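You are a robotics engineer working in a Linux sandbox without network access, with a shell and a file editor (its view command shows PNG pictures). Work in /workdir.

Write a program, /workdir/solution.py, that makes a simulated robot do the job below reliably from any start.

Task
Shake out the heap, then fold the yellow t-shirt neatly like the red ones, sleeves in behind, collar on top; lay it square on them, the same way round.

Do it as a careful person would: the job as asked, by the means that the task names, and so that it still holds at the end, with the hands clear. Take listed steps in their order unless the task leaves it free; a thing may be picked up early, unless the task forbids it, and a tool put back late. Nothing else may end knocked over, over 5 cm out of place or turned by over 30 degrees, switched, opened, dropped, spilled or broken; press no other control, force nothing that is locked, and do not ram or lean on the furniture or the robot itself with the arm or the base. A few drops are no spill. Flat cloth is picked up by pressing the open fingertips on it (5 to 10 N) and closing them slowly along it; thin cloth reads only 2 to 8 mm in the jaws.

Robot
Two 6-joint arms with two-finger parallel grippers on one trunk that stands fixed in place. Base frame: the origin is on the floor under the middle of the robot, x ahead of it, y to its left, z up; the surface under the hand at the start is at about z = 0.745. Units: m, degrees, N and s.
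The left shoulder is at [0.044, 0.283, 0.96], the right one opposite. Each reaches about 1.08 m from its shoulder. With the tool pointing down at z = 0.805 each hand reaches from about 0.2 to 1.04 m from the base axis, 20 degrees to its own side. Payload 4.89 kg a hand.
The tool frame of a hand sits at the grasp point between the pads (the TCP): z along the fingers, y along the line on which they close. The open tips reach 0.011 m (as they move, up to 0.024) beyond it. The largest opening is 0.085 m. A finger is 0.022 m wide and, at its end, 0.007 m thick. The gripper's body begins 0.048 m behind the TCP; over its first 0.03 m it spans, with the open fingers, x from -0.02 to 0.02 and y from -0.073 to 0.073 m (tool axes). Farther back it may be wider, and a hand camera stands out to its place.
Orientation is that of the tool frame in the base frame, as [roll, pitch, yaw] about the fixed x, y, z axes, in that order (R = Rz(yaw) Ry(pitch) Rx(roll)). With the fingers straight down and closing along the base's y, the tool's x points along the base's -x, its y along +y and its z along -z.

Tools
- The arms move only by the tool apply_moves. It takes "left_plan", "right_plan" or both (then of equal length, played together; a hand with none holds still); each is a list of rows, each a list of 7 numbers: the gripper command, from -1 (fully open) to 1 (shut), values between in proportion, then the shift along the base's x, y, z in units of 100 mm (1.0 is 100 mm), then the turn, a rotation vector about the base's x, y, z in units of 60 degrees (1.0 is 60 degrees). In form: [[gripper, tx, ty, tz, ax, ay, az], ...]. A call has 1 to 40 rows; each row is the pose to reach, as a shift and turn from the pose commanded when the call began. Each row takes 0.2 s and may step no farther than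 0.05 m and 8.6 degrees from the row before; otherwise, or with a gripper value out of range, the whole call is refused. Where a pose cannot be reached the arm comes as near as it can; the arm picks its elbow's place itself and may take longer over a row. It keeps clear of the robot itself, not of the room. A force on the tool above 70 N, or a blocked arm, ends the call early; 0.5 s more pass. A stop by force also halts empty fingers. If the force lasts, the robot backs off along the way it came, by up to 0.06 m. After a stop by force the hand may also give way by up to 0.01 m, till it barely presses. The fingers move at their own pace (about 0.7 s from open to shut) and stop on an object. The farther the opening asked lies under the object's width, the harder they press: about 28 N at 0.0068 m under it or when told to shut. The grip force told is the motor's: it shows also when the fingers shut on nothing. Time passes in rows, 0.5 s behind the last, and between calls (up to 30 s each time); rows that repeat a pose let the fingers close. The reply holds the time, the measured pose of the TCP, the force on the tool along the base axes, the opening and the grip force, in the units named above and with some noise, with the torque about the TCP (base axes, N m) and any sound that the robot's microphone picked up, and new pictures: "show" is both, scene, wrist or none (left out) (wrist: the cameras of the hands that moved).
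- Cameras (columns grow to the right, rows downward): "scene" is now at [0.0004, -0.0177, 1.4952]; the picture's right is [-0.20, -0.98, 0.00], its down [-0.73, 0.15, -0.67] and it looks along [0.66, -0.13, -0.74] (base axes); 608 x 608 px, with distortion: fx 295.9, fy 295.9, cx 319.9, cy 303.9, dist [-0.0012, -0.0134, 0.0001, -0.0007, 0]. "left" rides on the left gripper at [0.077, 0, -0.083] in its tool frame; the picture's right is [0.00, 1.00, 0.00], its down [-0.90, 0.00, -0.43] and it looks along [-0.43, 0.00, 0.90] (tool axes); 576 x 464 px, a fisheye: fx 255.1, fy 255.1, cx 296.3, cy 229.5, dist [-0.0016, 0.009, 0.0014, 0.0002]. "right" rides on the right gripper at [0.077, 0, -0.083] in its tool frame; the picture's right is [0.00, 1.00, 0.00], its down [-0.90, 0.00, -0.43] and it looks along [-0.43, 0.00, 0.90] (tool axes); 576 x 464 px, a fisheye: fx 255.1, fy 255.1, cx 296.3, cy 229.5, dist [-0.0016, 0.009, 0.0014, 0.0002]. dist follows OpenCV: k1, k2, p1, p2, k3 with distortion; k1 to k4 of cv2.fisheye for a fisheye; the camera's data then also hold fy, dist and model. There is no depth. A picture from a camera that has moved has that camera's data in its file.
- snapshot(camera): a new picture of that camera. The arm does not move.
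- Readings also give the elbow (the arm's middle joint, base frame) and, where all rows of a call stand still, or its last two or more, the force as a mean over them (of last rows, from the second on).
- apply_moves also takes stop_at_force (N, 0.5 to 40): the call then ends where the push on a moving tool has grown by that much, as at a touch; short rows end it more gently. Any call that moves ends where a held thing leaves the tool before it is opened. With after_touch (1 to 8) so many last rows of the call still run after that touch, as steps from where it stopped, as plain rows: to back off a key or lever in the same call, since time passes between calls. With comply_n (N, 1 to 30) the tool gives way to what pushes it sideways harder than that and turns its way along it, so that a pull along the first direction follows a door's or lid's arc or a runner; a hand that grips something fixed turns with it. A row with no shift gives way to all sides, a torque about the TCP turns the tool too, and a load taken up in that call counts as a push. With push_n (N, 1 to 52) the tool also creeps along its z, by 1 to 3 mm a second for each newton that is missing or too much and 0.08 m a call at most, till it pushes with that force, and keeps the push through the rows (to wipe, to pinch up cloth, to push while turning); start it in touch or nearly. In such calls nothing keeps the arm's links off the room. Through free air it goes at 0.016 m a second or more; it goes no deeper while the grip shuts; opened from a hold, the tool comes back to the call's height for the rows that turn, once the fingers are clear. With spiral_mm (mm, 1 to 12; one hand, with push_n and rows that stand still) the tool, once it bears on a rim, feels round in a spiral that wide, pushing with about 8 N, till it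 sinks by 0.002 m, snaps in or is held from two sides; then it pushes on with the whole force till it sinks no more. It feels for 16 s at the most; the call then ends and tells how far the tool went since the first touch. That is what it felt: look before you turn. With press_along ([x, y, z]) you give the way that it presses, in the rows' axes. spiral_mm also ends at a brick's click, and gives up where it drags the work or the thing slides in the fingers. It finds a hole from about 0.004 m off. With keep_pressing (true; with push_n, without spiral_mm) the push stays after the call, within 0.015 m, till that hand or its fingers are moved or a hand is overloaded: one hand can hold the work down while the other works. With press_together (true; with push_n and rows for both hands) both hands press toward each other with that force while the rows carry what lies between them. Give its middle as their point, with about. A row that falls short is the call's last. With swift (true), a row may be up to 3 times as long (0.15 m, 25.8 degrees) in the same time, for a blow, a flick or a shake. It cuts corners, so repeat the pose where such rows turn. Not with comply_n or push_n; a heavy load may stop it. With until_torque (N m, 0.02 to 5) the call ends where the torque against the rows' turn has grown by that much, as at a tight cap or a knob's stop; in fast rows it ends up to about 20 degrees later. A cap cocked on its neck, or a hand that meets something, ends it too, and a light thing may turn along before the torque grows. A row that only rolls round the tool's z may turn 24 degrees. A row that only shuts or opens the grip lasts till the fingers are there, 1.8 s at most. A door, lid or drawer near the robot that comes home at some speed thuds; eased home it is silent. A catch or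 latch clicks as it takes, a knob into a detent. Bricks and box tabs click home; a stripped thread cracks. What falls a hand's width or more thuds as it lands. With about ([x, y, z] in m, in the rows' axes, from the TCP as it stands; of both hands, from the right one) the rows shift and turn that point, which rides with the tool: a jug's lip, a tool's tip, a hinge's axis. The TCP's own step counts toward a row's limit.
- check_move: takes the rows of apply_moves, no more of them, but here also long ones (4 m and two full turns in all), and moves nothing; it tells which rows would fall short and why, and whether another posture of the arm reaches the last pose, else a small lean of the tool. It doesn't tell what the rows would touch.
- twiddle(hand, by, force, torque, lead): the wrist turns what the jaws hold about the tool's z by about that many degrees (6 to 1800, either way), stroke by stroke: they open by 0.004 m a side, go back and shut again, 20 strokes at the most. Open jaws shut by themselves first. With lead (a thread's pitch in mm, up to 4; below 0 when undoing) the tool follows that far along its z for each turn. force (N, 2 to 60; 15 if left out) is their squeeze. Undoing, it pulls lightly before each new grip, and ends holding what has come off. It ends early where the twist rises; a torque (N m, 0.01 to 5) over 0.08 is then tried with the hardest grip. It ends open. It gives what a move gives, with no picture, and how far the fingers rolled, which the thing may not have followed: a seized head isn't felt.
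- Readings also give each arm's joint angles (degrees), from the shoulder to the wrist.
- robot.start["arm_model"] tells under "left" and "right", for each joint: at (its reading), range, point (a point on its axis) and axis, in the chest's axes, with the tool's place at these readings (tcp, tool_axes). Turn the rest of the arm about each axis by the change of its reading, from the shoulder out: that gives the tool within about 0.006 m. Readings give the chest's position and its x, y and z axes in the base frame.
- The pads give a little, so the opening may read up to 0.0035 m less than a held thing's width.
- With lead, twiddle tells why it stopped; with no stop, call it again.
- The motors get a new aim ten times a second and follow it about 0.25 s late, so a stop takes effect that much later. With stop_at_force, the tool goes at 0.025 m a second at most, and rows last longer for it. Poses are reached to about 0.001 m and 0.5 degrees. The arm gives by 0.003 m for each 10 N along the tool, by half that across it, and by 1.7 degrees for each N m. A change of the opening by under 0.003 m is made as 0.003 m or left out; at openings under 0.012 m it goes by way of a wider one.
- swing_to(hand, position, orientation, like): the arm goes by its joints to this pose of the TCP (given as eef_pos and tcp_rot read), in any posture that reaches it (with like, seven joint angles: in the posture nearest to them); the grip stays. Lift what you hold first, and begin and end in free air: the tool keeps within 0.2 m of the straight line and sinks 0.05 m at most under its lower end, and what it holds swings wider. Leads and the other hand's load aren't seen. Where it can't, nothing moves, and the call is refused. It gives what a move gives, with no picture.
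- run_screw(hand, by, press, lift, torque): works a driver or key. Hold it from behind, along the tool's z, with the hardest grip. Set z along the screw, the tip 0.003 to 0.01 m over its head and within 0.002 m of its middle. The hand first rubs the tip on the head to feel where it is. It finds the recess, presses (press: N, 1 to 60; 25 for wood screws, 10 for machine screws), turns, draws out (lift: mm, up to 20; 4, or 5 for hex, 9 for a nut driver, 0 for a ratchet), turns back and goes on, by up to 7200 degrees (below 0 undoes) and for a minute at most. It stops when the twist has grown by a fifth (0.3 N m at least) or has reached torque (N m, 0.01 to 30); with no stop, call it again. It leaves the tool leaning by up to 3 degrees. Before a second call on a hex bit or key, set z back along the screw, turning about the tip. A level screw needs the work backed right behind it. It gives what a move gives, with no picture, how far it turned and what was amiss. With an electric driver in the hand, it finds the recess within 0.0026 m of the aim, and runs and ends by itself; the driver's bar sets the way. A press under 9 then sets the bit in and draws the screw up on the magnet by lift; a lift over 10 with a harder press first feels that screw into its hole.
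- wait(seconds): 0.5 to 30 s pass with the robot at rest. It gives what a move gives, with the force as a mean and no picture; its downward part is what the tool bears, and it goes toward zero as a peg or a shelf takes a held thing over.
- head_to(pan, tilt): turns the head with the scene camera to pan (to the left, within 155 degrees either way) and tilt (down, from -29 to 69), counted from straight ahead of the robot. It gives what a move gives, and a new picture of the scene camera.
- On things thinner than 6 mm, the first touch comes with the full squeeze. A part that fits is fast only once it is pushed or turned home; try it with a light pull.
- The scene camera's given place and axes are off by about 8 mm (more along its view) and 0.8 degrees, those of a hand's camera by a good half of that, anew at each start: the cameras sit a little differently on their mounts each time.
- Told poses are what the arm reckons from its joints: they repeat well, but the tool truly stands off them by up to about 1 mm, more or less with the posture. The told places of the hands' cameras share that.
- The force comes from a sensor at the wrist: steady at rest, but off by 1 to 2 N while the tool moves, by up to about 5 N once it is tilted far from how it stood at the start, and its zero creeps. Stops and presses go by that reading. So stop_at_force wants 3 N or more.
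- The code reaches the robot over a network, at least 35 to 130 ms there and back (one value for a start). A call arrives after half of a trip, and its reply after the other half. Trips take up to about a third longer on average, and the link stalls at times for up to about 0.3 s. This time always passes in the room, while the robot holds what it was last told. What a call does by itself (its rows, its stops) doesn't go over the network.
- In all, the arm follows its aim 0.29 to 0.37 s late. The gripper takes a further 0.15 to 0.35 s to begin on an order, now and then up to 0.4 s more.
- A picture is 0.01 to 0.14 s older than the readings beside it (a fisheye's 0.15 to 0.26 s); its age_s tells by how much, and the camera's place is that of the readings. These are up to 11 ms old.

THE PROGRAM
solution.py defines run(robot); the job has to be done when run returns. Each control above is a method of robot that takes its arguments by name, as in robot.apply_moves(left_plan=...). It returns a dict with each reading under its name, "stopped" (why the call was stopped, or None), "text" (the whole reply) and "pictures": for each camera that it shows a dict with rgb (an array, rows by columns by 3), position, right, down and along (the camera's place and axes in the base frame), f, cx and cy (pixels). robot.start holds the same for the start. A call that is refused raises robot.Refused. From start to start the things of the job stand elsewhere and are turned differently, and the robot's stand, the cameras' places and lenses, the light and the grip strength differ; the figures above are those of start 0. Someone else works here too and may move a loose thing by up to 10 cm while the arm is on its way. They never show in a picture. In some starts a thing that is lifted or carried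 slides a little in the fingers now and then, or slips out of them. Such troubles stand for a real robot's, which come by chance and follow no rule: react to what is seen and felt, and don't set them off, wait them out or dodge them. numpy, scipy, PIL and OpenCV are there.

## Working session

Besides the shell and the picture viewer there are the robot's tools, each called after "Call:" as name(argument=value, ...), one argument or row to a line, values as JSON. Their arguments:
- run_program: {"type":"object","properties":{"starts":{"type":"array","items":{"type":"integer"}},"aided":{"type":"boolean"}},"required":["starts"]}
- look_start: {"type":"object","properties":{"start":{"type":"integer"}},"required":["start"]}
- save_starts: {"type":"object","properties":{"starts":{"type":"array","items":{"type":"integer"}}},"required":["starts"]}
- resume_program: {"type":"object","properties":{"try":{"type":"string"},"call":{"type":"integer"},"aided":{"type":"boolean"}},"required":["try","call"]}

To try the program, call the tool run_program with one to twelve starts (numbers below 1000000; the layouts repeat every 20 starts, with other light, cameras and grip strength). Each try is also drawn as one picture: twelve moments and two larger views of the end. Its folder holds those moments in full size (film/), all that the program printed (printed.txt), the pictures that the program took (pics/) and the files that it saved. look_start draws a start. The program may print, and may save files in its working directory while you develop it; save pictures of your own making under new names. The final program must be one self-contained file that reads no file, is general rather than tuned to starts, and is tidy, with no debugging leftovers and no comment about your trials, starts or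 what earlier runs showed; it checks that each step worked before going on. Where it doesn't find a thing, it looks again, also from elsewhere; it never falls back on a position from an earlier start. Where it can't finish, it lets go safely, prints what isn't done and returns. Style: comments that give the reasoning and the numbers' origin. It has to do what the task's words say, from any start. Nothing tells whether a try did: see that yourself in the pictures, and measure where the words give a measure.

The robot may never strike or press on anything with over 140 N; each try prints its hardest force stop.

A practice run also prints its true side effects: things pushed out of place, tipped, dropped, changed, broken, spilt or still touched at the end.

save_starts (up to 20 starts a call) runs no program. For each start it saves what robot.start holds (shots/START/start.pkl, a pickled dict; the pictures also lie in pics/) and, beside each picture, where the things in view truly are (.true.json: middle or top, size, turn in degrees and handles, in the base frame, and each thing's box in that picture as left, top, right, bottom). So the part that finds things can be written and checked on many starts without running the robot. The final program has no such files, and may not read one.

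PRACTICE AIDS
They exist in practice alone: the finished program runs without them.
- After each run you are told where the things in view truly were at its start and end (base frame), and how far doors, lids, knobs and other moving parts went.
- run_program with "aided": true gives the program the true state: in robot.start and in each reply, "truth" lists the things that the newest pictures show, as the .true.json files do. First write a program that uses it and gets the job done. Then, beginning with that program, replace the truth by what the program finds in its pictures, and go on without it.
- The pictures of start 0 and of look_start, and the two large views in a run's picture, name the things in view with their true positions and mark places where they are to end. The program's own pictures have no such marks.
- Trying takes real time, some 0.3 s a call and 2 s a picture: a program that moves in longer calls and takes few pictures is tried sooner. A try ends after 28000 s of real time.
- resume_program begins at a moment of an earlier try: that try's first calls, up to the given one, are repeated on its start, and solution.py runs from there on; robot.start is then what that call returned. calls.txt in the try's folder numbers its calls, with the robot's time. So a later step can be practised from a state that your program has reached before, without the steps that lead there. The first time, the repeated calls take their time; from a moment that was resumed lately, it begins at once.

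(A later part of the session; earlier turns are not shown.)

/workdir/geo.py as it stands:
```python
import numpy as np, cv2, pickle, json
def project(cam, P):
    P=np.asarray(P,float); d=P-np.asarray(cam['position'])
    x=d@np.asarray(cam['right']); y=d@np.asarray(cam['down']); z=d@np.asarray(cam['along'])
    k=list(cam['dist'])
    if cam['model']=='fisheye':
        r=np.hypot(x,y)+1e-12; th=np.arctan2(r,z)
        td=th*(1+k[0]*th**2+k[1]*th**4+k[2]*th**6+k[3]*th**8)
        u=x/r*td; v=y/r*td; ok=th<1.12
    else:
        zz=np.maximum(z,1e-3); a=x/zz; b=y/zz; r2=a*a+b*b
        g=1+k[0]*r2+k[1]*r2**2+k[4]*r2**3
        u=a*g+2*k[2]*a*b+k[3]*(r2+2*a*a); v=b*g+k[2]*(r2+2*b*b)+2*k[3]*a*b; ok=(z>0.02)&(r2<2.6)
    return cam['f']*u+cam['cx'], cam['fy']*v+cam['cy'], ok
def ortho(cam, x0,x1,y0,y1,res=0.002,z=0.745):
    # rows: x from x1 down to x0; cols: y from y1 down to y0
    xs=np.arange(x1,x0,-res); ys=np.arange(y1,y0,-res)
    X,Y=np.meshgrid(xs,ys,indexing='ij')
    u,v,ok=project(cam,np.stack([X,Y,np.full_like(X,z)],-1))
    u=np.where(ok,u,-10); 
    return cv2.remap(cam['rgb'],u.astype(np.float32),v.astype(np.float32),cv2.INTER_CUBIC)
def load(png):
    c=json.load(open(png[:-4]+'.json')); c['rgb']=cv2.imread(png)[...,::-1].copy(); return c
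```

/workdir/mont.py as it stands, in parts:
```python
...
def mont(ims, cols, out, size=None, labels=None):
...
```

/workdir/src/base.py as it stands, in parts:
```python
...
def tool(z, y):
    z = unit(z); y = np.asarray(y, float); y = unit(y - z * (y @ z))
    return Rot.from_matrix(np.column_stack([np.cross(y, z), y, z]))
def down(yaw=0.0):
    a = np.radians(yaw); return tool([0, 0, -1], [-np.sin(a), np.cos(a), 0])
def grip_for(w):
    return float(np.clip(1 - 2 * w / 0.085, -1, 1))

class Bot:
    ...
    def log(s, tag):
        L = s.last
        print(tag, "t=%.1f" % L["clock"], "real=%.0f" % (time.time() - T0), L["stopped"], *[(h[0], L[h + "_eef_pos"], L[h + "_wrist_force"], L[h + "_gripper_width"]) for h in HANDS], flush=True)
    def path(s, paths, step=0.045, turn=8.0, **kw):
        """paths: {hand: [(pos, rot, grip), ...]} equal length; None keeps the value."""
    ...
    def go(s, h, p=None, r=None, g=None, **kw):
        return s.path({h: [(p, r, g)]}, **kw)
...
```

View /workdir/v/a.jpg

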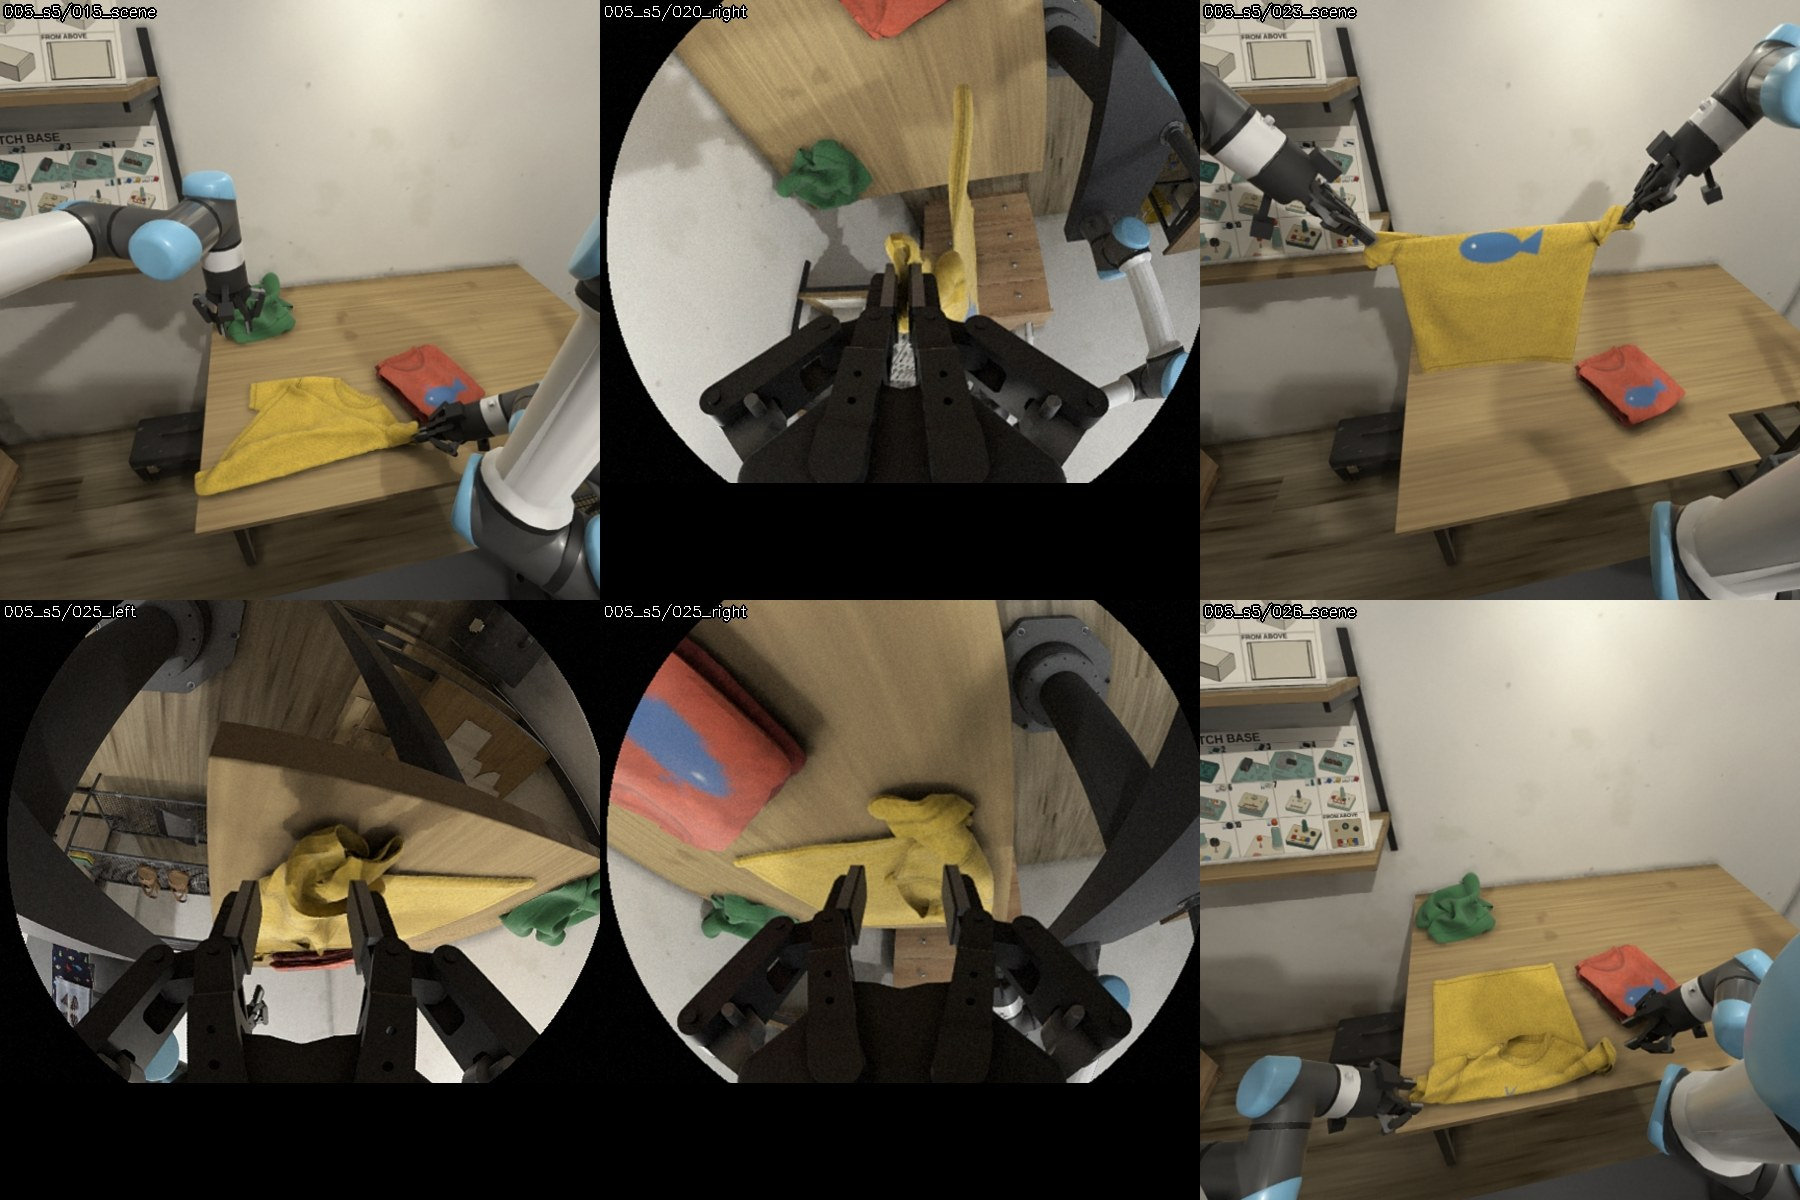

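```bash
cd /workdir; cat > src/kin.py <<'EOF'
UPPER, FORE, SIDE, WRIST, HAND = 0.425, 0.392, 0.134, 0.100, 0.242
BASE = {"left": np.array([0.06, 0.42, 0.96]), "right": np.array([0.06, -0.42, 0.96])}
Z = np.array([0.0, 0.0, 1.0])
def posture(h, p, R):
    """joint angles (deg: base, shoulder, elbow, w1, w2, w3), span, and points"""
    s = 1.0 if h == "right" else -1.0
    M = R.as_matrix(); z = M[:, 2]
    p5 = np.asarray(p) - HAND * z
    d = p5 - BASE[h]; r = np.hypot(d[0], d[1])
    if r < SIDE + 0.02: return None
    a = np.arctan2(d[1], d[0]) - s * np.arcsin(SIDE / r)
    f = np.array([np.cos(a), np.sin(a), 0]); n = np.array([-f[1], f[0], 0])
    w = np.cross(z, n); sw = np.linalg.norm(w); w = w / (sw + 1e-9)
    p4 = p5 - WRIST * w
    e = p4 - BASE[h]; u, v = e @ f, e[2]; span = np.hypot(u, v)
    c = np.clip((span ** 2 - UPPER ** 2 - FORE ** 2) / (2 * UPPER * FORE), -1, 1); el = np.arccos(c)
    sh = np.arctan2(u, v) - np.arctan2(FORE * np.sin(el), UPPER + FORE * np.cos(el))
    w1 = sh + el + np.arctan2(w[2], w @ f)
    w2 = np.arccos(np.clip(s * (z @ n), -1, 1))
    w3 = s * np.arctan2(-(M[:, 1] @ w), -(M[:, 0] @ w))
    elbow = BASE[h] + UPPER * (np.sin(sh) * f + np.cos(sh) * Z)
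    return np.degrees([s * a, sh, el, w1, w2, w3]), span, (elbow, p4 - s * SIDE * n, p4, p5)
EOF
cat src/base.py src/kin.py > /tmp/k.py; cat >> /tmp/k.py <<'EOF'
for h,p,r,q in [("left",[0.6339, 0.217, 1.1019],[-180,0,180],[6.8, 14.0, 80.1, 94.1, 90.0, 6.8]),("right",[0.5243, -0.1979, 1.1083],[179.9, -0.1, -180.0],[10.4, 0.9,94.2, 95.0, 89.9, 10.4]),
 ("left",[0.5008, 0.3002, 1.1501],[-158.3, 88.1, 123.3],[-35.7, 1.1, 107.9, 23.3, 24.2, -175.4]),("right",[0.5793, -0.1201, 1.4003],[179.9, 70.3, -153.4],[10.9, -10.8, 99.2, 158.0, 75.1, -5.4])]:
    o=posture(h,p,Rot.from_euler('xyz',r,degrees=True)); print(o[0].round(1),q,o[1],o[2][0].round(3))
print(posture("right",[0.3755, -0.3258, 0.8183],tool([0.2,0.5,-0.8],[-0.7,0.2,0])))
print(posture("right",[0.342, -0.3258, 0.79],tool([0.2,0.5,-0.8],[-0.7,0.2,0])))
EOF
python3 /tmp/k.py
```

```text
[ 6.8 14.  80.2 94.2 90.  -6.8] [6.8, 14.0, 80.1, 94.1, 90.0, 6.8] 0.6254844237485865 [0.162 0.408 1.372]
[ 10.4   0.9  94.2  95.   89.9 -10.4] [10.4, 0.9, 94.2, 95.0, 89.9, 10.4] 0.5569255671212563 [ 0.067 -0.419  1.385]
[-35.7   1.2 107.8  23.3  24.2 175.4] [-35.7, 1.1, 107.9, 23.3, 24.2, -175.4] 0.4818838534573262 [0.067 0.425 1.385]
[ 10.9 -10.7  99.2 158.   75.2   5.4] [10.9, -10.8, 99.2, 158.0, 75.1, -5.4] 0.5301500461213327 [-0.018 -0.435  1.378]
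(array([-36.82774341,  -7.11151528, 158.91565714, 141.9044872 ,
        57.36253468, 112.79451558]), np.float64(0.15295788626766482), (array([ 0.01788447, -0.38846174,  1.38173051]), array([ 0.16613814, -0.49948166,  1.03624616]), array([ 0.24645924, -0.39222253,  1.03624616]), array([ 0.32531154, -0.45127116,  1.01905385])))
(array([-42.63314898,  -4.96600643, 165.40234907, 146.97381017,
        58.53945533, 119.50289911]), np.float64(0.10883409932434078), (array([ 0.03293341, -0.39508208,  1.38340465]), array([ 0.12950411, -0.48398656,  1.01403479]), array([ 0.22026255, -0.38540205,  1.01403479]), array([ 0.29181154, -0.45127116,  0.99075385])))
```

```bash
cd /workdir; sed -i 's/w3 = s \* np.arctan2/w3 = -s * np.arctan2/' src/kin.py; cat > e.py <<'EOF'
import os
def shirt(L):
    return [t for t in L["truth"] if "yellow" in t["name"]][0]
def truth(b):
    t = shirt(b.r.snapshot(camera="scene")); print(t["lies_open"], t["top_z"], t["own_corners"], t["neck"]); return np.array(t["own_corners"] + [t["neck"]])
def run(robot):
    b = Bot(robot)
    b.path({"left": [([0.42,0.13,0.95], down(0), grip_for(0.04))], "right": [([0.45,-0.3,0.95], down(0), grip_for(0.04))]})
    K = truth(b); p = K[0] + [-0.016, -0.024, 0]; q = K[1] + [-0.016, 0.024, 0]
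    at = lambda p, z: [p[0], p[1], z]
    b.path({"left": [(at(p,0.85), None, None), (at(p,0.775), None, None)], "right": [(at(q,0.85), None, None), (at(q,0.775), None, None)]}, show="wrist"); b.log("low")
    rows = [[g,0,0,0,0,0,0] for g in np.linspace(grip_for(0.04), 1, 6)]
    b.last = robot.apply_moves(left_plan=rows, right_plan=rows, push_n=7); b.g = dict(left=1, right=1); b.log("pinch"); print(b.last["text"][-500:])
    RL, RR = tool([0.5,0,-0.8],[0,1,0]), tool([0.5,0,-0.8],[0,1,0])
    two = lambda x, z, R=None, g=None, w=0.16: ((np.array([x, -0.06+w, z]), R, g), (np.array([x, -0.06-w, z]), R, g))
    def both(*L, **kw): b.path({"left": [l[0] for l in L], "right": [l[1] for l in L]}, **kw)
    both(two(0.6, 0.85), two(0.47, 1.1, down(0)), two(0.47, 1.30, RL), show="both"); b.log("up")
    truth(b)
    sh = [[1, 0.6*s, 0, 0.3*s, 0,0,0] for s in (1,1,-1,-1,1,1,-1,-1,0,0,0,0)]
    b.last = robot.apply_moves(left_plan=sh, right_plan=sh, swift=True); b.log("shaken")
    truth(b)
    both(two(0.30, 1.27), two(0.76, 0.80), two(0.77, 0.785)); b.log("laid")
    both(two(0.77, 0.785, None, grip_for(0.04)), two(0.77, 0.88), two(0.56, 1.12, down(0), -1, 0.13), show="both"); b.log("off")
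    truth(b)
EOF
cat src/base.py e.py > solution.py
```

```text
(no output)
```

Call:
resume_program(
  try="005_start5",
  call=22,
  aided=true,
)

```text
start 5: the program ran to its end; ended at 78 s after 11 calls; force stops 0; side effects: none; picture: runs/006_start5/film.png
truly, at the start (base frame, m): yellow t-shirt middle [0.602, 0.034, 0.777], its own corners (two of the hem, then the upper outer ends) [[0.575, 0.089, 0.746], [0.627, 0.044, 0.746], [0.605, -0.072, 0.748], [0.57, 0.003, 0.746]], the middle of its top edge [0.571, 0.016, 0.804], 18% lying open; switch base leaflet middle [0.929, 0.412, 1.213], turned -90.0 degrees; folded red t-shirt middle [0.551, -0.432, 0.776], turned -72.0 degrees; folded red t-shirt middle [0.56, -0.419, 0.755], turned -74.0 degrees
truly, at the end (base frame, m): yellow t-shirt middle [0.559, -0.062, 0.75], its own corners (two of the hem, then the upper outer ends) [[0.812, 0.113, 0.756], [0.813, -0.213, 0.756], [0.478, -0.242, 0.751], [0.475, 0.131, 0.746]], the middle of its top edge [0.341, -0.073, 0.747], 90% lying open; folded red t-shirt middle [0.551, -0.432, 0.776], turned -72.0 degrees; folded red t-shirt middle [0.56, -0.419, 0.755], turned -74.0 degrees
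0.69 0.785 [[0.66, 0.099, 0.747], [0.661, -0.251, 0.748], [0.39, -0.299, 0.764], [0.399, 0.132, 0.754]] [0.448, -0.128, 0.76]
low t=54.8 real=147 None ('l', [0.6441, 0.0752, 0.7755], [0.4, 0.3, 0.0], 0.0405) ('r', [0.6456, -0.2271, 0.7744], [0.1, 0.2, 0.0], 0.0408)
pinch t=63.5 real=191 None ('l', [0.6444, 0.0741, 0.7717], [-1.6, -1.3, 7.9], 0.0068) ('r', [0.6458, -0.2266, 0.7718], [0.6, 1.8, 6.1], 0.0054)
8, 6.1]
right_mean force: [-0.13, 1.55, 6.48]
right_torque: [0.07, 0.0, 0.01]
right_gripper_width: 0.0054
right_gripper_force: 4.4
right_joint angles: [5.6, 34.9, 0.0, 104.1, 139.4, 89.7, 5.7]
right_elbow: [0.301, -0.3891, 1.309]
left joints allow a turn about the tool's z of: [190.0, -150.0]
right joints allow a turn about the tool's z of: [170.0, -180.0]
chest position: [-0.0005, -0.0001, 0.96]
chest axes: [[1.0, 0.0, 0.0003], [0.0, 1.0, 0.0], [-0.0003, 0.0, 1.0]]
head pan, tilt: [-10.0, 38.0]
up t=67.2 real=208 None ('l', [0.4692, 0.0997, 1.2958], [-0.6, -4.1, -0.5], 0.0037) ('r', [0.4691, -0.2196, 1.2955], [0.2, 4.5, -1.0], 0.0051)
0.13 1.295 [[0.499, 0.109, 1.279], [0.499, -0.227, 1.274], [0.473, -0.251, 0.908], [0.483, 0.147, 0.906]] [0.492, -0.07, 0.834]
shaken t=70.4 real=221 None ('l', [0.4691, 0.0998, 1.2958], [-0.4, -3.8, -0.2], 0.0037) ('r', [0.4689, -0.2196, 1.2959], [0.4, 4.7, -0.6], 0.0051)
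0.11 1.294 [[0.499, 0.109, 1.279], [0.499, -0.227, 1.274], [0.505, -0.239, 0.907], [0.533, 0.127, 0.909]] [0.503, -0.07, 0.834]
laid t=75.2 real=240 None ('l', [0.7702, 0.0996, 0.7868], [-0.6, -4.5, 0.2], 0.0037) ('r', [0.7705, -0.2196, 0.7859], [0.0, 4.1, -0.5], 0.0051)
off t=78.3 real=249 None ('l', [0.5598, 0.0717, 1.1189], [-0.3, 0.6, -0.6], 0.0853) ('r', [0.5597, -0.1921, 1.1193], [0.3, -0.5, -1.0], 0.0853)
0.9 0.778 [[0.812, 0.113, 0.756], [0.813, -0.213, 0.756], [0.478, -0.242, 0.751], [0.475, 0.131, 0.746]] [0.341, -0.073, 0.747]
```

```bash
cd /workdir; ls runs/006_start5/pics/*.png | xargs -n1 basename | tr '\n' ' '
```

```text
031_scene.png 033_scene.png 034_left.png 034_right.png 037_left.png 037_right.png 037_scene.png 038_scene.png 040_scene.png 042_left.png 042_right.png 042_scene.png 043_scene.png 
```

```bash
cd /workdir; python3 -c "
from geo import *; from mont import mont
d='runs/006_start5/pics/'
T=[load(d+f+'.png')['rgb'][...,::-1] for f in ('034_left','038_scene','040_scene')]
for f in ('042_left','042_right','043_scene'):
    o=ortho(load(d+f+'.png'),0.25,0.9,-0.385,0.265,0.001,0.748)[...,::-1].copy()
    for k in range(0,650,100): cv2.line(o,(k,0),(k,8),(0,0,255),1); cv2.line(o,(0,k),(8,k),(0,0,255),1)
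    T.append(o)
mont(T,3,'v/a.jpg',(650,650))
"
```

```text
(no output)
```

View /workdir/v/a.jpg

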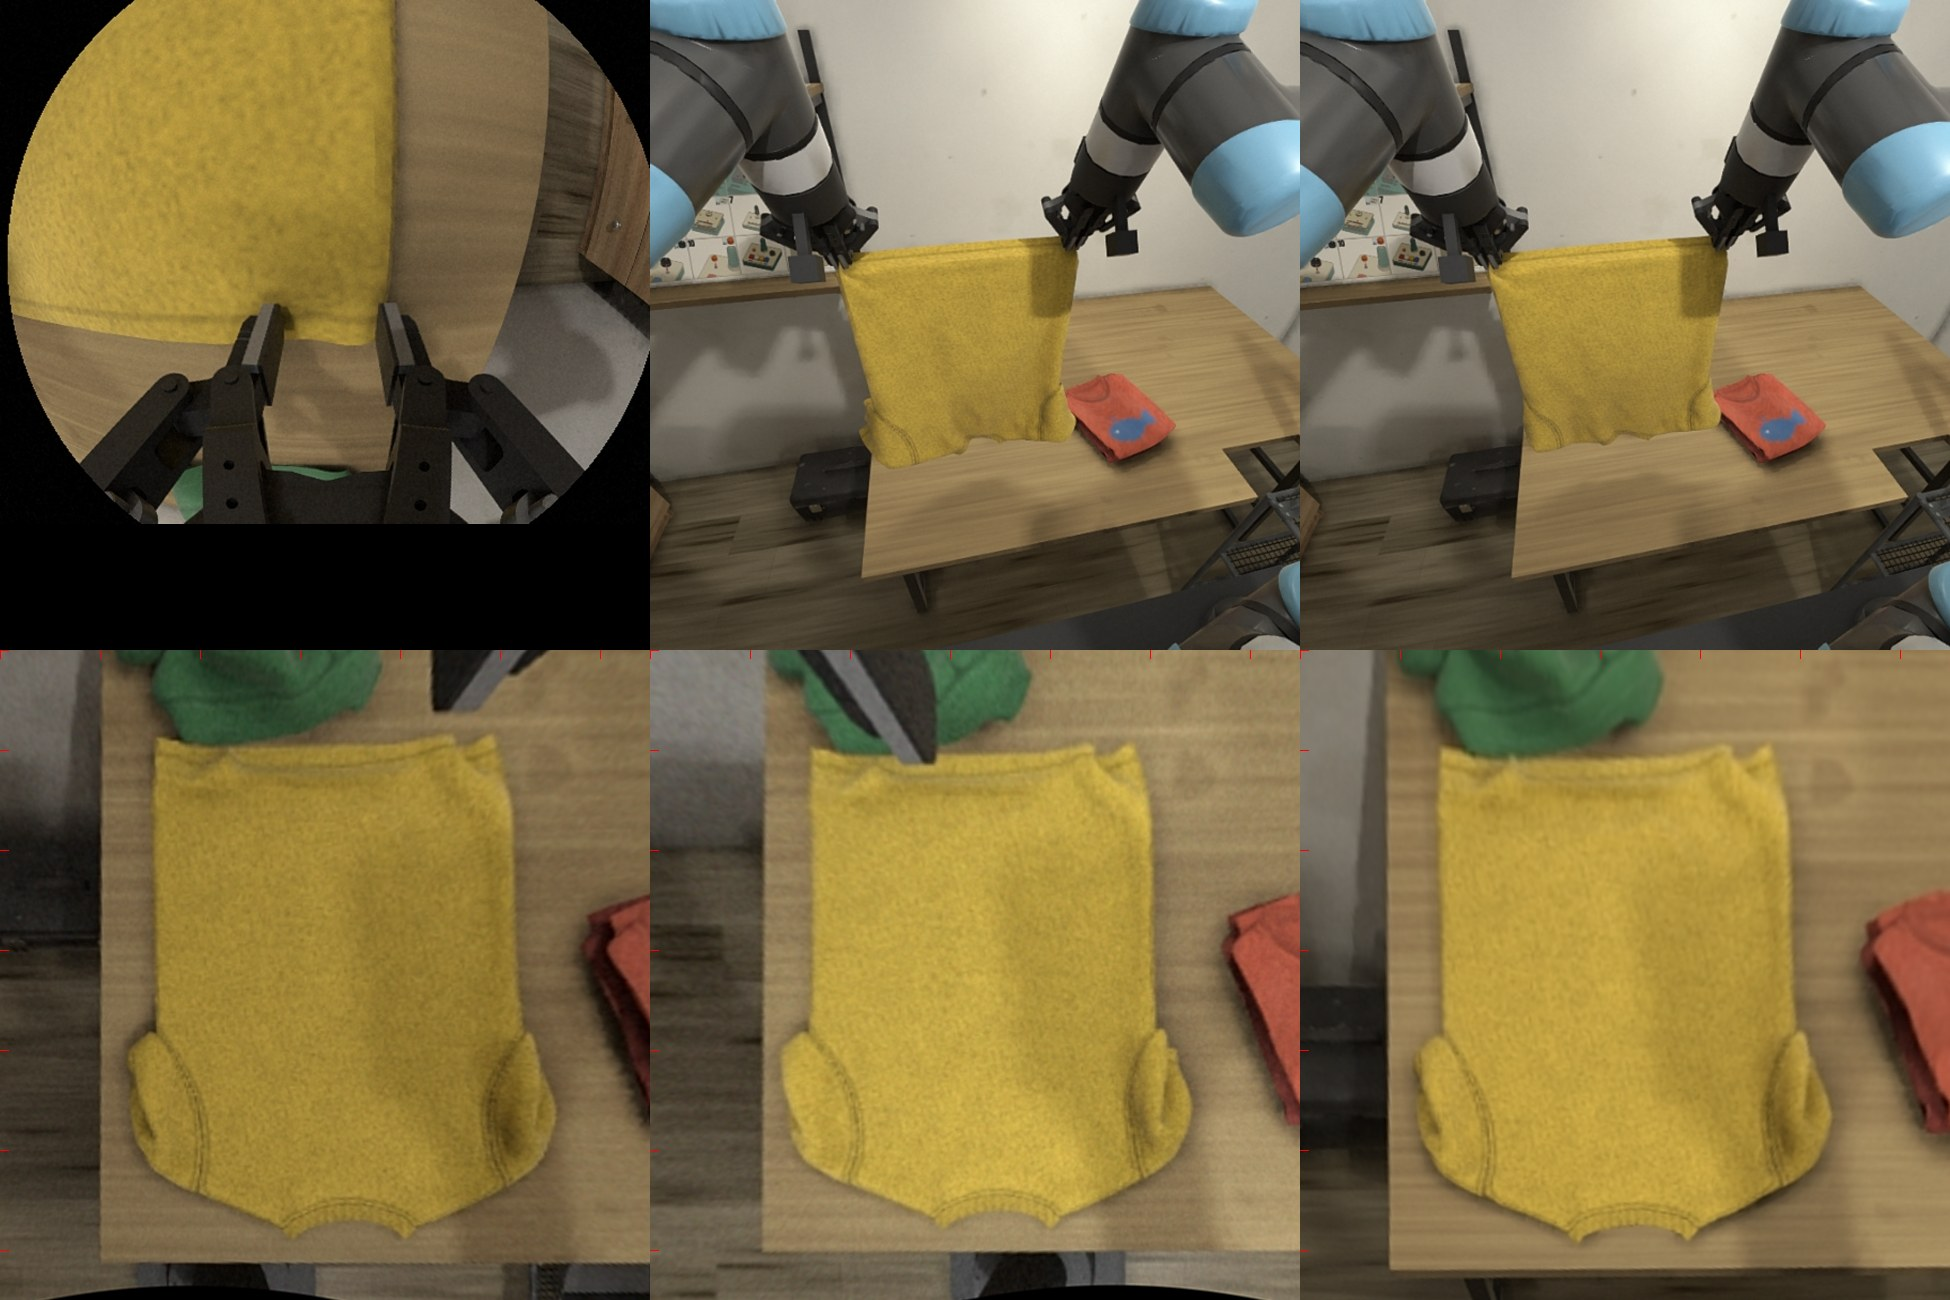

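```bash
cd /workdir; cat > e.py <<'EOF'
import os
def shirt(L):
    return [t for t in L["truth"] if "yellow" in t["name"]][0]
def truth(b):
    t = shirt(b.r.snapshot(camera="scene")); print(t["lies_open"], t["top_z"], t["own_corners"], t["neck"]); return np.array(t["own_corners"] + [t["neck"]])
at = lambda p, z: np.array([p[0], p[1], z])
def pinch(b, P, R, w):
    b.path({h: [(at(P[h],0.86), R[h], grip_for(w)), (at(P[h],0.775), None, None), (at(P[h],0.769), None, None)] for h in P}, show="wrist"); b.log("low")
    b.path({h: [(None, None, 1)] for h in P}, show="wrist"); b.log("shut")
def fold(b, h, p, q, top):
    pts = [at(p + (q - p) * (1 - np.cos(a)) / 2, 0.772 + 0.014 * a / np.pi + top * np.sin(a)) for a in np.linspace(0, np.pi, 9)[1:]]
    b.path({h: [(x, None, None) for x in pts]}, show="both"); b.log("over")
    b.path({h: [(None, None, grip_for(0.03)), (at(q, 0.86), None, None), (at(p, 0.95), None, None)]})
def look(b):
    b.path({"left": [([0.56,0.08,1.1], down(0), -1)], "right": [([0.56,-0.2,1.1], down(0), -1)]}, show="both"); truth(b)
def run(robot):
    b = Bot(robot)
    yc = -0.069
    P = {"left": np.array([0.445, 0.113]), "right": np.array([0.445, -0.271])}
    pinch(b, P, {"left": down(0), "right": down(0)}, 0.04)
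    fold(b, "left", P["left"], np.array([0.445, yc + 0.015]) + [0, 0.02], 0.06) if False else None
    b.go("left", at(P["left"], 0.79))
    fold(b, "right", P["right"], np.array([0.445, yc - 0.005]), 0.07)
    fold(b, "left", P["left"], np.array([0.445, yc + 0.012]), 0.07)
    look(b)
    P = {"left": np.array([0.775, 0.091]), "right": np.array([0.775, -0.228])}
    pinch(b, P, {"left": down(0), "right": down(0)}, 0.035)
    fold(b, "right", P["right"], np.array([0.775, yc - 0.035]), 0.05)
    fold(b, "left", P["left"], np.array([0.775, yc + 0.035]), 0.05)
    look(b)
EOF
cat src/base.py e.py > solution.py; tail -2 runs/006_start5/calls.txt
```

```text
32 78.3 s apply_moves
33 78.4 s snapshot
```

Call:
resume_program(
  try="006_start5",
  call=33,
  aided=true,
)

```text
start 5: the program ran to its end; ended at 113 s after 17 calls; force stops 0; side effects: none; picture: runs/007_start5/film.png
truly, at the start (base frame, m): yellow t-shirt middle [0.602, 0.034, 0.777], its own corners (two of the hem, then the upper outer ends) [[0.575, 0.089, 0.746], [0.627, 0.044, 0.746], [0.605, -0.072, 0.748], [0.57, 0.003, 0.746]], the middle of its top edge [0.571, 0.016, 0.804], 18% lying open; switch base leaflet middle [0.929, 0.412, 1.213], turned -90.0 degrees; folded red t-shirt middle [0.551, -0.432, 0.776], turned -72.0 degrees; folded red t-shirt middle [0.56, -0.419, 0.755], turned -74.0 degrees
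truly, at the end (base frame, m): yellow t-shirt middle [0.555, -0.068, 0.754], its own corners (two of the hem, then the upper outer ends) [[0.756, 0.121, 0.749], [0.807, -0.18, 0.764], [0.487, -0.07, 0.765], [0.47, -0.045, 0.759]], the middle of its top edge [0.342, -0.064, 0.747], 59% lying open; folded red t-shirt middle [0.551, -0.432, 0.776], turned -72.0 degrees; folded red t-shirt middle [0.56, -0.419, 0.755], turned -74.0 degrees
truly, parts that move: white mailer left inner wall turns from 90 (shut) to 0 (open) degrees: 0 at the start, 0 to 0 on the way, 0 at the end; white mailer left wall top turns from 90 (shut) to 0 (open) degrees: 0 at the start, 0 to 0 on the way, 0 at the end; white mailer left outer wall turns from 90 (shut) to 0 (open) degrees: -0 at the start, -0 to -0 on the way, -0 at the end; white mailer left back ear turns from 90 (shut) to 0 (open) degrees: 0 at the start, 0 to 0 on the way, 0 at the end; white mailer back wall turns from 90 (shut) to 0 (open) degrees: -0 at the start, -0 to -0 on the way, -0 at the end; white mailer lid turns from 90 (shut) to 0 (open) degrees: -0 at the start, -0 to -0 on the way, -0 at the end; white mailer left lid wing turns from 90 (shut) to 0 (open) degrees: 0 at the start, 0 to 0 on the way, 0 at the end
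low t=81.1 real=102 None ('l', [0.4457, 0.113, 0.7697], [-0.9, 0.1, 3.5], 0.0405) ('r', [0.4457, -0.2707, 0.7703], [-1.0, -0.5, 5.4], 0.0405)
shut t=83.7 real=114 None ('l', [0.4464, 0.1126, 0.7714], [0.0, -1.8, 7.4], 0.0044) ('r', [0.4456, -0.2702, 0.772], [-0.1, 1.3, 7.6], 0.0024)
over t=86.9 real=129 None ('l', [0.4447, 0.1131, 0.7872], [-0.3, 0.5, -1.4], 0.0044) ('r', [0.4446, -0.0744, 0.7834], [-0.4, 0.4, 0.1], 0.0024)
over t=92.6 real=154 None ('l', [0.4446, -0.0566, 0.7864], [-0.2, 0.8, -0.4], 0.0044) ('r', [0.4452, -0.2711, 0.9495], [-0.3, 0.3, -0.2], 0.0303)
0.59 0.791 [[0.756, 0.121, 0.749], [0.807, -0.18, 0.764], [0.487, -0.07, 0.765], [0.47, -0.045, 0.759]] [0.342, -0.064, 0.747]
low t=100.4 real=169 stopped in row 10 (left hand): the arm was blocked (forearm on something outside); the commanded pose is now the measured one ('l', [0.7559, 0.0893, 0.8736], [0.1, 0.2, -1.2], 0.0357) ('r', [0.7685, -0.2271, 0.865], [0.1, -0.3, -0.6], 0.0347)
shut t=101.9 real=171 None ('l', [0.7557, 0.0893, 0.8738], [0.5, 0.3, -1.2], 0.0) ('r', [0.7684, -0.2271, 0.8651], [-0.1, -0.2, -0.5], 0.0)
over t=104.4 real=174 None ('l', [0.7557, 0.0894, 0.8738], [0.4, 0.6, -0.7], 0.0) ('r', [0.7748, -0.1041, 0.7862], [-0.2, -0.2, 0.0], 0.0)
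over t=109.0 real=179 stopped in row 3 (left hand): the arm was blocked (forearm on something outside); the commanded pose is now the measured one ('l', [0.749, 0.0882, 0.8572], [-0.1, 0.5, -0.2], 0.0) ('r', [0.7754, -0.2282, 0.9493], [-0.2, 0.1, -0.5], 0.0299)
0.59 0.791 [[0.756, 0.121, 0.749], [0.807, -0.18, 0.764], [0.487, -0.07, 0.765], [0.47, -0.045, 0.759]] [0.342, -0.064, 0.747]
```

```bash
cd /workdir; ls runs/007_start5/pics/*.png | xargs -n1 basename | tr '\n' ' '
```

```text
048_scene.png 049_left.png 049_right.png 050_left.png 050_right.png 053_right.png 053_scene.png 055_left.png 055_scene.png 057_left.png 057_right.png 057_scene.png 058_scene.png 059_left.png 059_right.png 060_left.png 060_right.png 061_right.png 061_scene.png 063_left.png 063_scene.png 065_left.png 065_right.png 065_scene.png 066_scene.png 
```

```bash
cd /workdir; python3 -c "
from geo import *; from mont import mont
d='runs/007_start5/pics/'
T=[load(d+f+'.png')['rgb'][...,::-1] for f in ('050_left','050_right','055_left','059_scene' if 0 else '063_scene')]
for f in ('057_left','057_right'):
    o=ortho(load(d+f+'.png'),0.28,0.88,-0.37,0.23,0.001,0.755)[...,::-1].copy()
    for k in range(0,650,100): cv2.line(o,(k,0),(k,8),(0,0,255),1); cv2.line(o,(0,k),(8,k),(0,0,255),1)
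    T.append(o)
mont(T,3,'v/a.jpg',(600,600))
"
```

```text
(no output)
```

View /workdir/v/a.jpg

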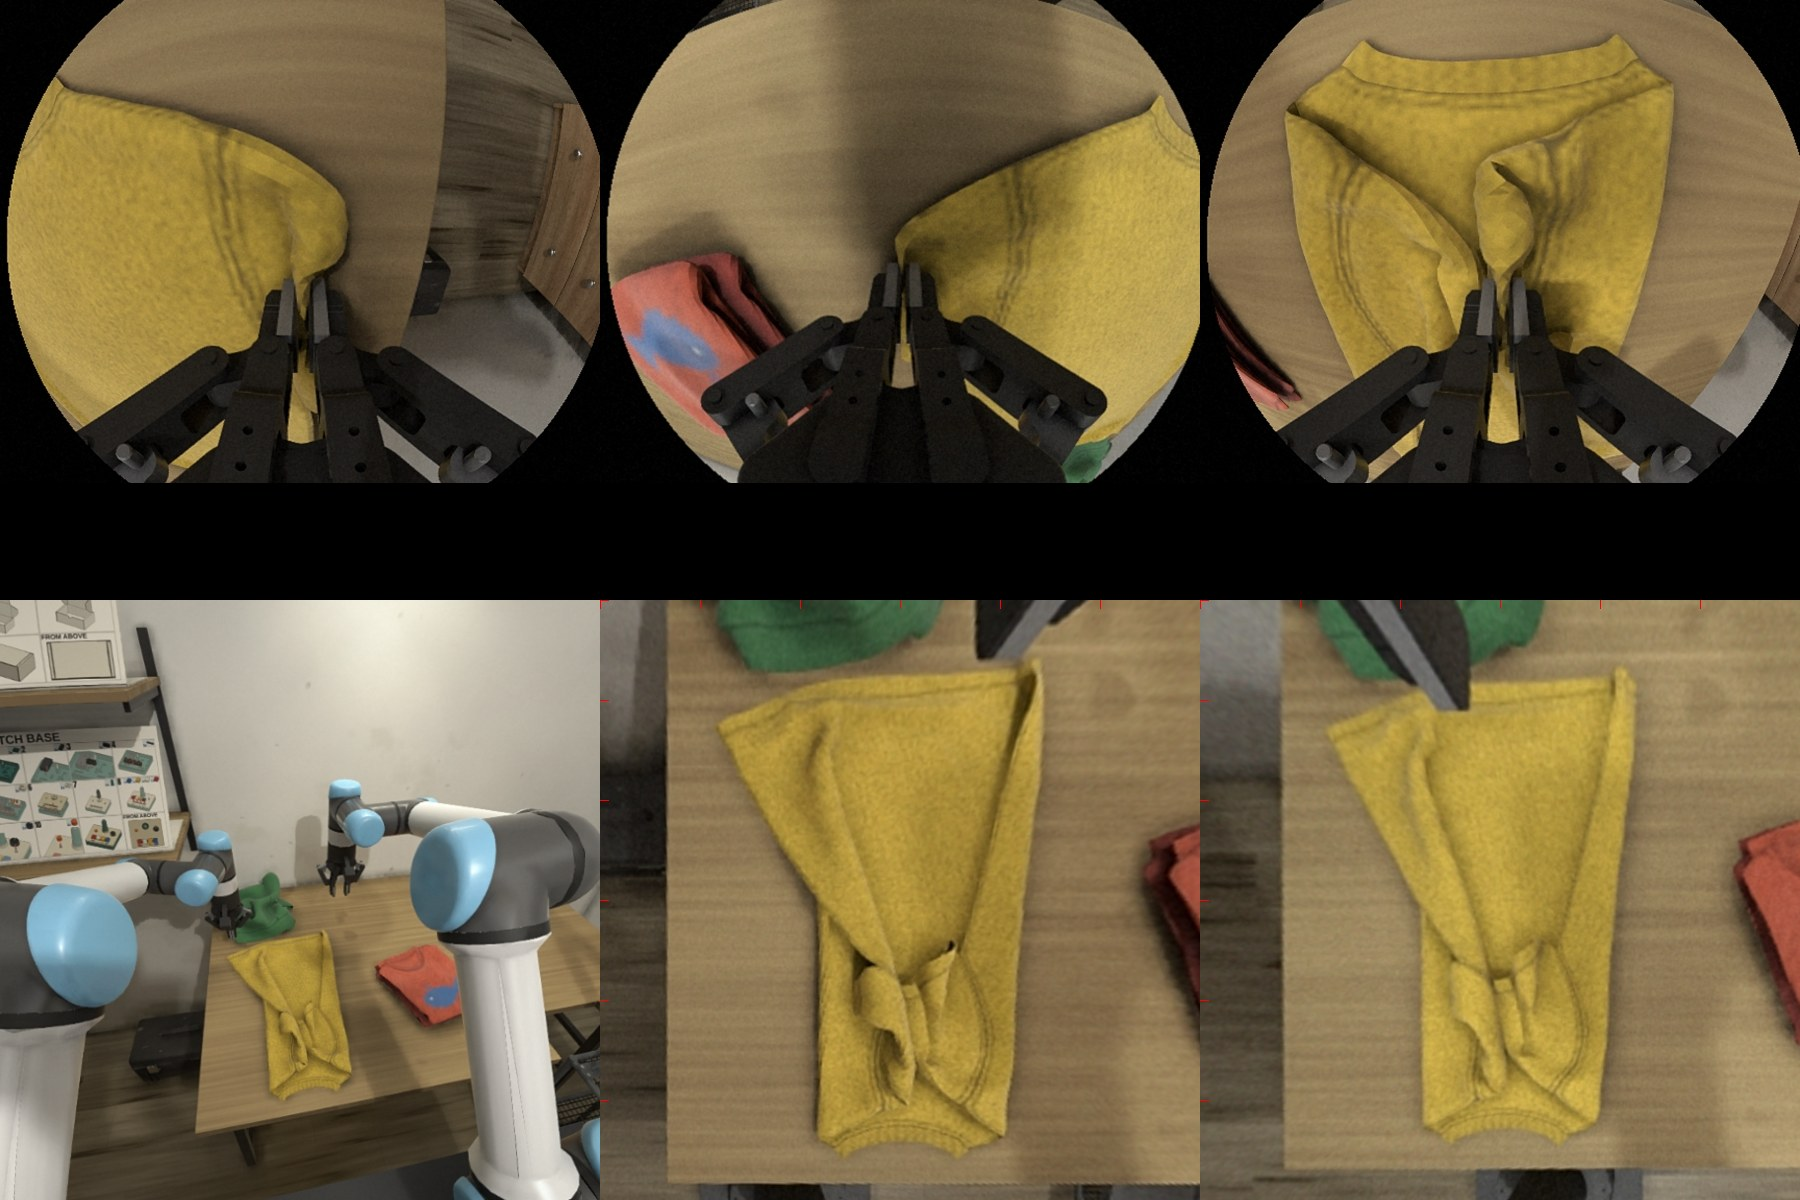

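```bash
cd /workdir; python3 -c "
from geo import *; from mont import mont
T=[]
for i,(x,y) in ((0,(0.979,0.362)),(1,(1.079,0.462)),(10,(0.829,0.612)),(9,(1.029,0.062))):
  c=load(f'shots/{i}/pics/000_scene.png')
  for z in (1.08,0.745):
    o=ortho(c,x-0.65,x+0.25,y-0.65,y+0.25,0.002,z)[...,::-1].copy()
    for k in range(25,450,50): cv2.line(o,(k,0),(k,450),(0,0,255),1); cv2.line(o,(0,k),(450,k),(0,0,255),1)
    T.append(o)
mont(T[0::2]+T[1::2],4,'v/a.jpg',(450,450))
"
```

```text
(no output)
```

View /workdir/v/a.jpg

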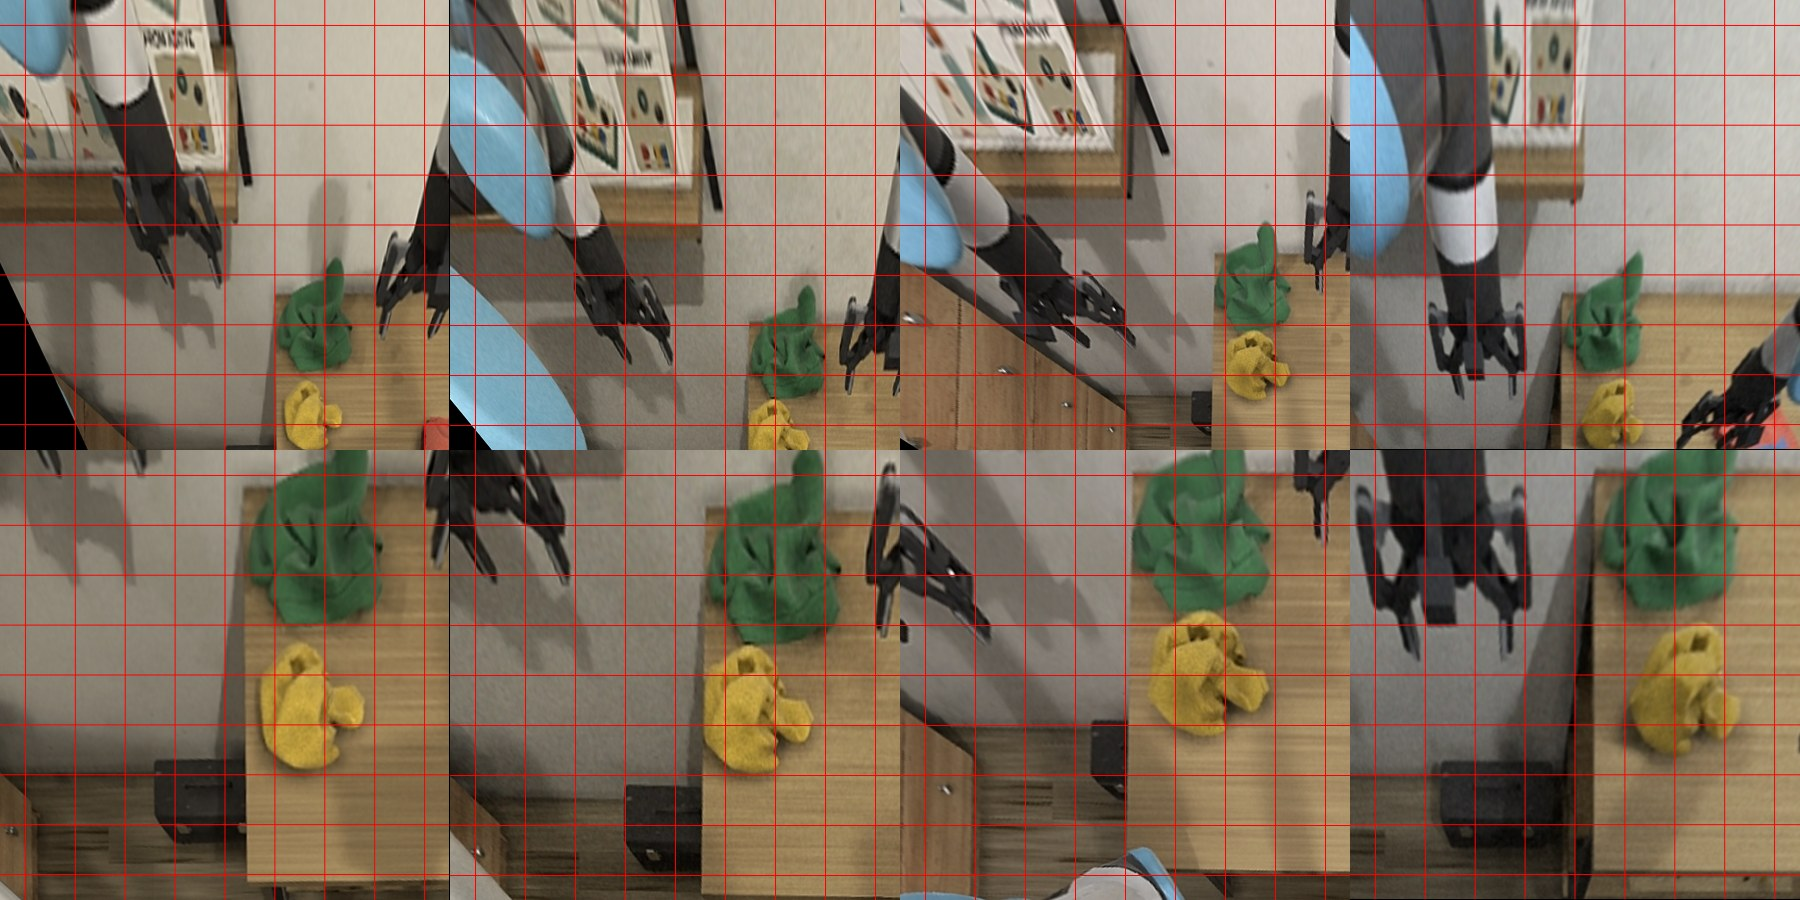

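```bash
cd /workdir; cat > /tmp/c.py <<'EOF'
import sys; sys.path.insert(0,'/workdir')
from geo import *
H=np.zeros((300,400))
for i in range(20):
    s=pickle.load(open(f'shots/{i}/start.pkl','rb'))
    t=json.load(open(f'shots/{i}/pics/000_scene.true.json'))['things'][0]; x,y,_=t['centre']
    out=[]
    for k,c in s['pictures'].items():
        o=cv2.GaussianBlur(ortho(c,x-.3,x+.4,y-.7,y+.2,0.004).astype(np.float32),(0,0),0.7)+1
        a=np.log(o[...,0]/o[...,1]); b=np.log(o[...,2]/o[...,1]); m=o[...,1]>35
        H+=np.histogram2d(b[m],a[m],bins=(300,400),range=((-2.2,0.8),(-1.5,1.5)))[0]
        w=m&(a>0.05)&(a<0.4)&(b<-0.2)&(b>-0.8); ye=m&(a>0)&(a<0.45)&(b<-0.95)
        out.append('%s wood %.2f %.2f %3.0f yel %.2f %.2f'%(k[0],np.median(a[w]),np.median(b[w]),np.median(o[...,1][w]),np.median(a[ye]) if ye.any() else 0,np.median(b[ye]) if ye.any() else 0))
    print(i,' | '.join(out))
im=cv2.applyColorMap((np.log1p(H)/np.log1p(H.max())*255).astype(np.uint8),cv2.COLORMAP_INFERNO); im=cv2.resize(im,None,fx=2,fy=2)
for b in (-2,-1.5,-1,-.5,0,.5): cv2.putText(im,str(b),(0,int((b+2.2)*200)),0,0.5,(255,255,255))
for a in (-1,-.5,0,.5,1): cv2.putText(im,str(a),(int((a+1.5)*800/3),15),0,0.5,(255,255,255))
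cv2.imwrite('v/a.jpg',im)
EOF
python3 /tmp/c.py
```

```text
0 s wood 0.18 -0.39 122 yel 0.19 -0.96 | r wood 0.19 -0.40 123 yel 0.22 -0.97 | l wood 0.15 -0.39 129 yel 0.21 -1.07
1 s wood 0.18 -0.39 125 yel 0.20 -0.98 | r wood 0.15 -0.35 147 yel 0.19 -0.97 | l wood 0.17 -0.37 140 yel 0.24 -1.04
2 s wood 0.19 -0.42 151 yel 0.21 -0.97 | r wood 0.17 -0.40 156 yel 0.22 -1.02 | l wood 0.20 -0.43 170 yel 0.27 -1.02
3 s wood 0.18 -0.36 120 yel 0.27 -1.08 | r wood 0.20 -0.38 148 yel 0.28 -1.03 | l wood 0.16 -0.35 139 yel 0.25 -1.06
4 s wood 0.16 -0.37 126 yel 0.21 -1.00 | r wood 0.15 -0.37 127 yel 0.20 -0.98 | l wood 0.15 -0.35 140 yel 0.21 -1.01
5 s wood 0.17 -0.39 137 yel 0.21 -0.97 | r wood 0.14 -0.34 148 yel 0.21 -0.98 | l wood 0.16 -0.36 135 yel 0.25 -1.07
6 s wood 0.16 -0.35 129 yel 0.21 -1.00 | r wood 0.16 -0.35 169 yel 0.21 -0.97 | l wood 0.17 -0.36 148 yel 0.22 -0.97
7 s wood 0.20 -0.41 153 yel 0.23 -0.96 | r wood 0.16 -0.38 162 yel 0.21 -0.97 | l wood 0.12 -0.36 155 yel 0.20 -1.04
8 s wood 0.19 -0.41 103 yel 0.20 -0.98 | r wood 0.19 -0.41 142 yel 0.22 -0.97 | l wood 0.23 -0.44 121 yel 0.25 -0.99
9 s wood 0.13 -0.31 142 yel 0.20 -0.99 | r wood 0.10 -0.27 225 yel 0.25 -1.22 | l wood 0.14 -0.30 173 yel 0.22 -0.99
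10 s wood 0.17 -0.33 126 yel 0.23 -1.04 | r wood 0.13 -0.31 122 yel 0.19 -0.99 | l wood 0.15 -0.35 168 yel 0.19 -0.97
11 s wood 0.21 -0.43 115 yel 0.21 -0.99 | r wood 0.16 -0.41 105 yel 0.18 -0.98 | l wood 0.20 -0.44 143 yel 0.23 -1.00
12 s wood 0.17 -0.36 146 yel 0.20 -0.97 | r wood 0.17 -0.38 157 yel 0.21 -0.98 | l wood 0.13 -0.35 186 yel 0.21 -1.03
13 s wood 0.19 -0.43 130 yel 0.20 -0.97 | r wood 0.19 -0.41 121 yel 0.23 -0.98 | l wood 0.17 -0.41 168 yel 0.24 -1.03
14 s wood 0.18 -0.37 132 yel 0.23 -0.97 | r wood 0.17 -0.35 156 yel 0.23 -0.99 | l wood 0.15 -0.34 153 yel 0.21 -0.99
15 s wood 0.15 -0.35 148 yel 0.22 -1.04 | r wood 0.14 -0.34 168 yel 0.22 -1.05 | l wood 0.17 -0.37 164 yel 0.24 -1.03
16 s wood 0.23 -0.39 145 yel 0.27 -0.99 | r wood 0.17 -0.37 149 yel 0.20 -0.99 | l wood 0.15 -0.31 193 yel 0.25 -1.04
17 s wood 0.20 -0.42 128 yel 0.21 -0.98 | r wood 0.21 -0.41 148 yel 0.23 -0.97 | l wood 0.15 -0.37 160 yel 0.22 -1.02
18 s wood 0.10 -0.28 148 yel 0.17 -0.99 | r wood 0.08 -0.27 173 yel 0.16 -1.05 | l wood 0.11 -0.26 213 yel 0.22 -1.02
19 s wood 0.15 -0.34 162 yel 0.21 -0.99 | r wood 0.19 -0.39 166 yel 0.23 -0.96 | l wood 0.09 -0.32 156 yel 0.15 -0.99
```

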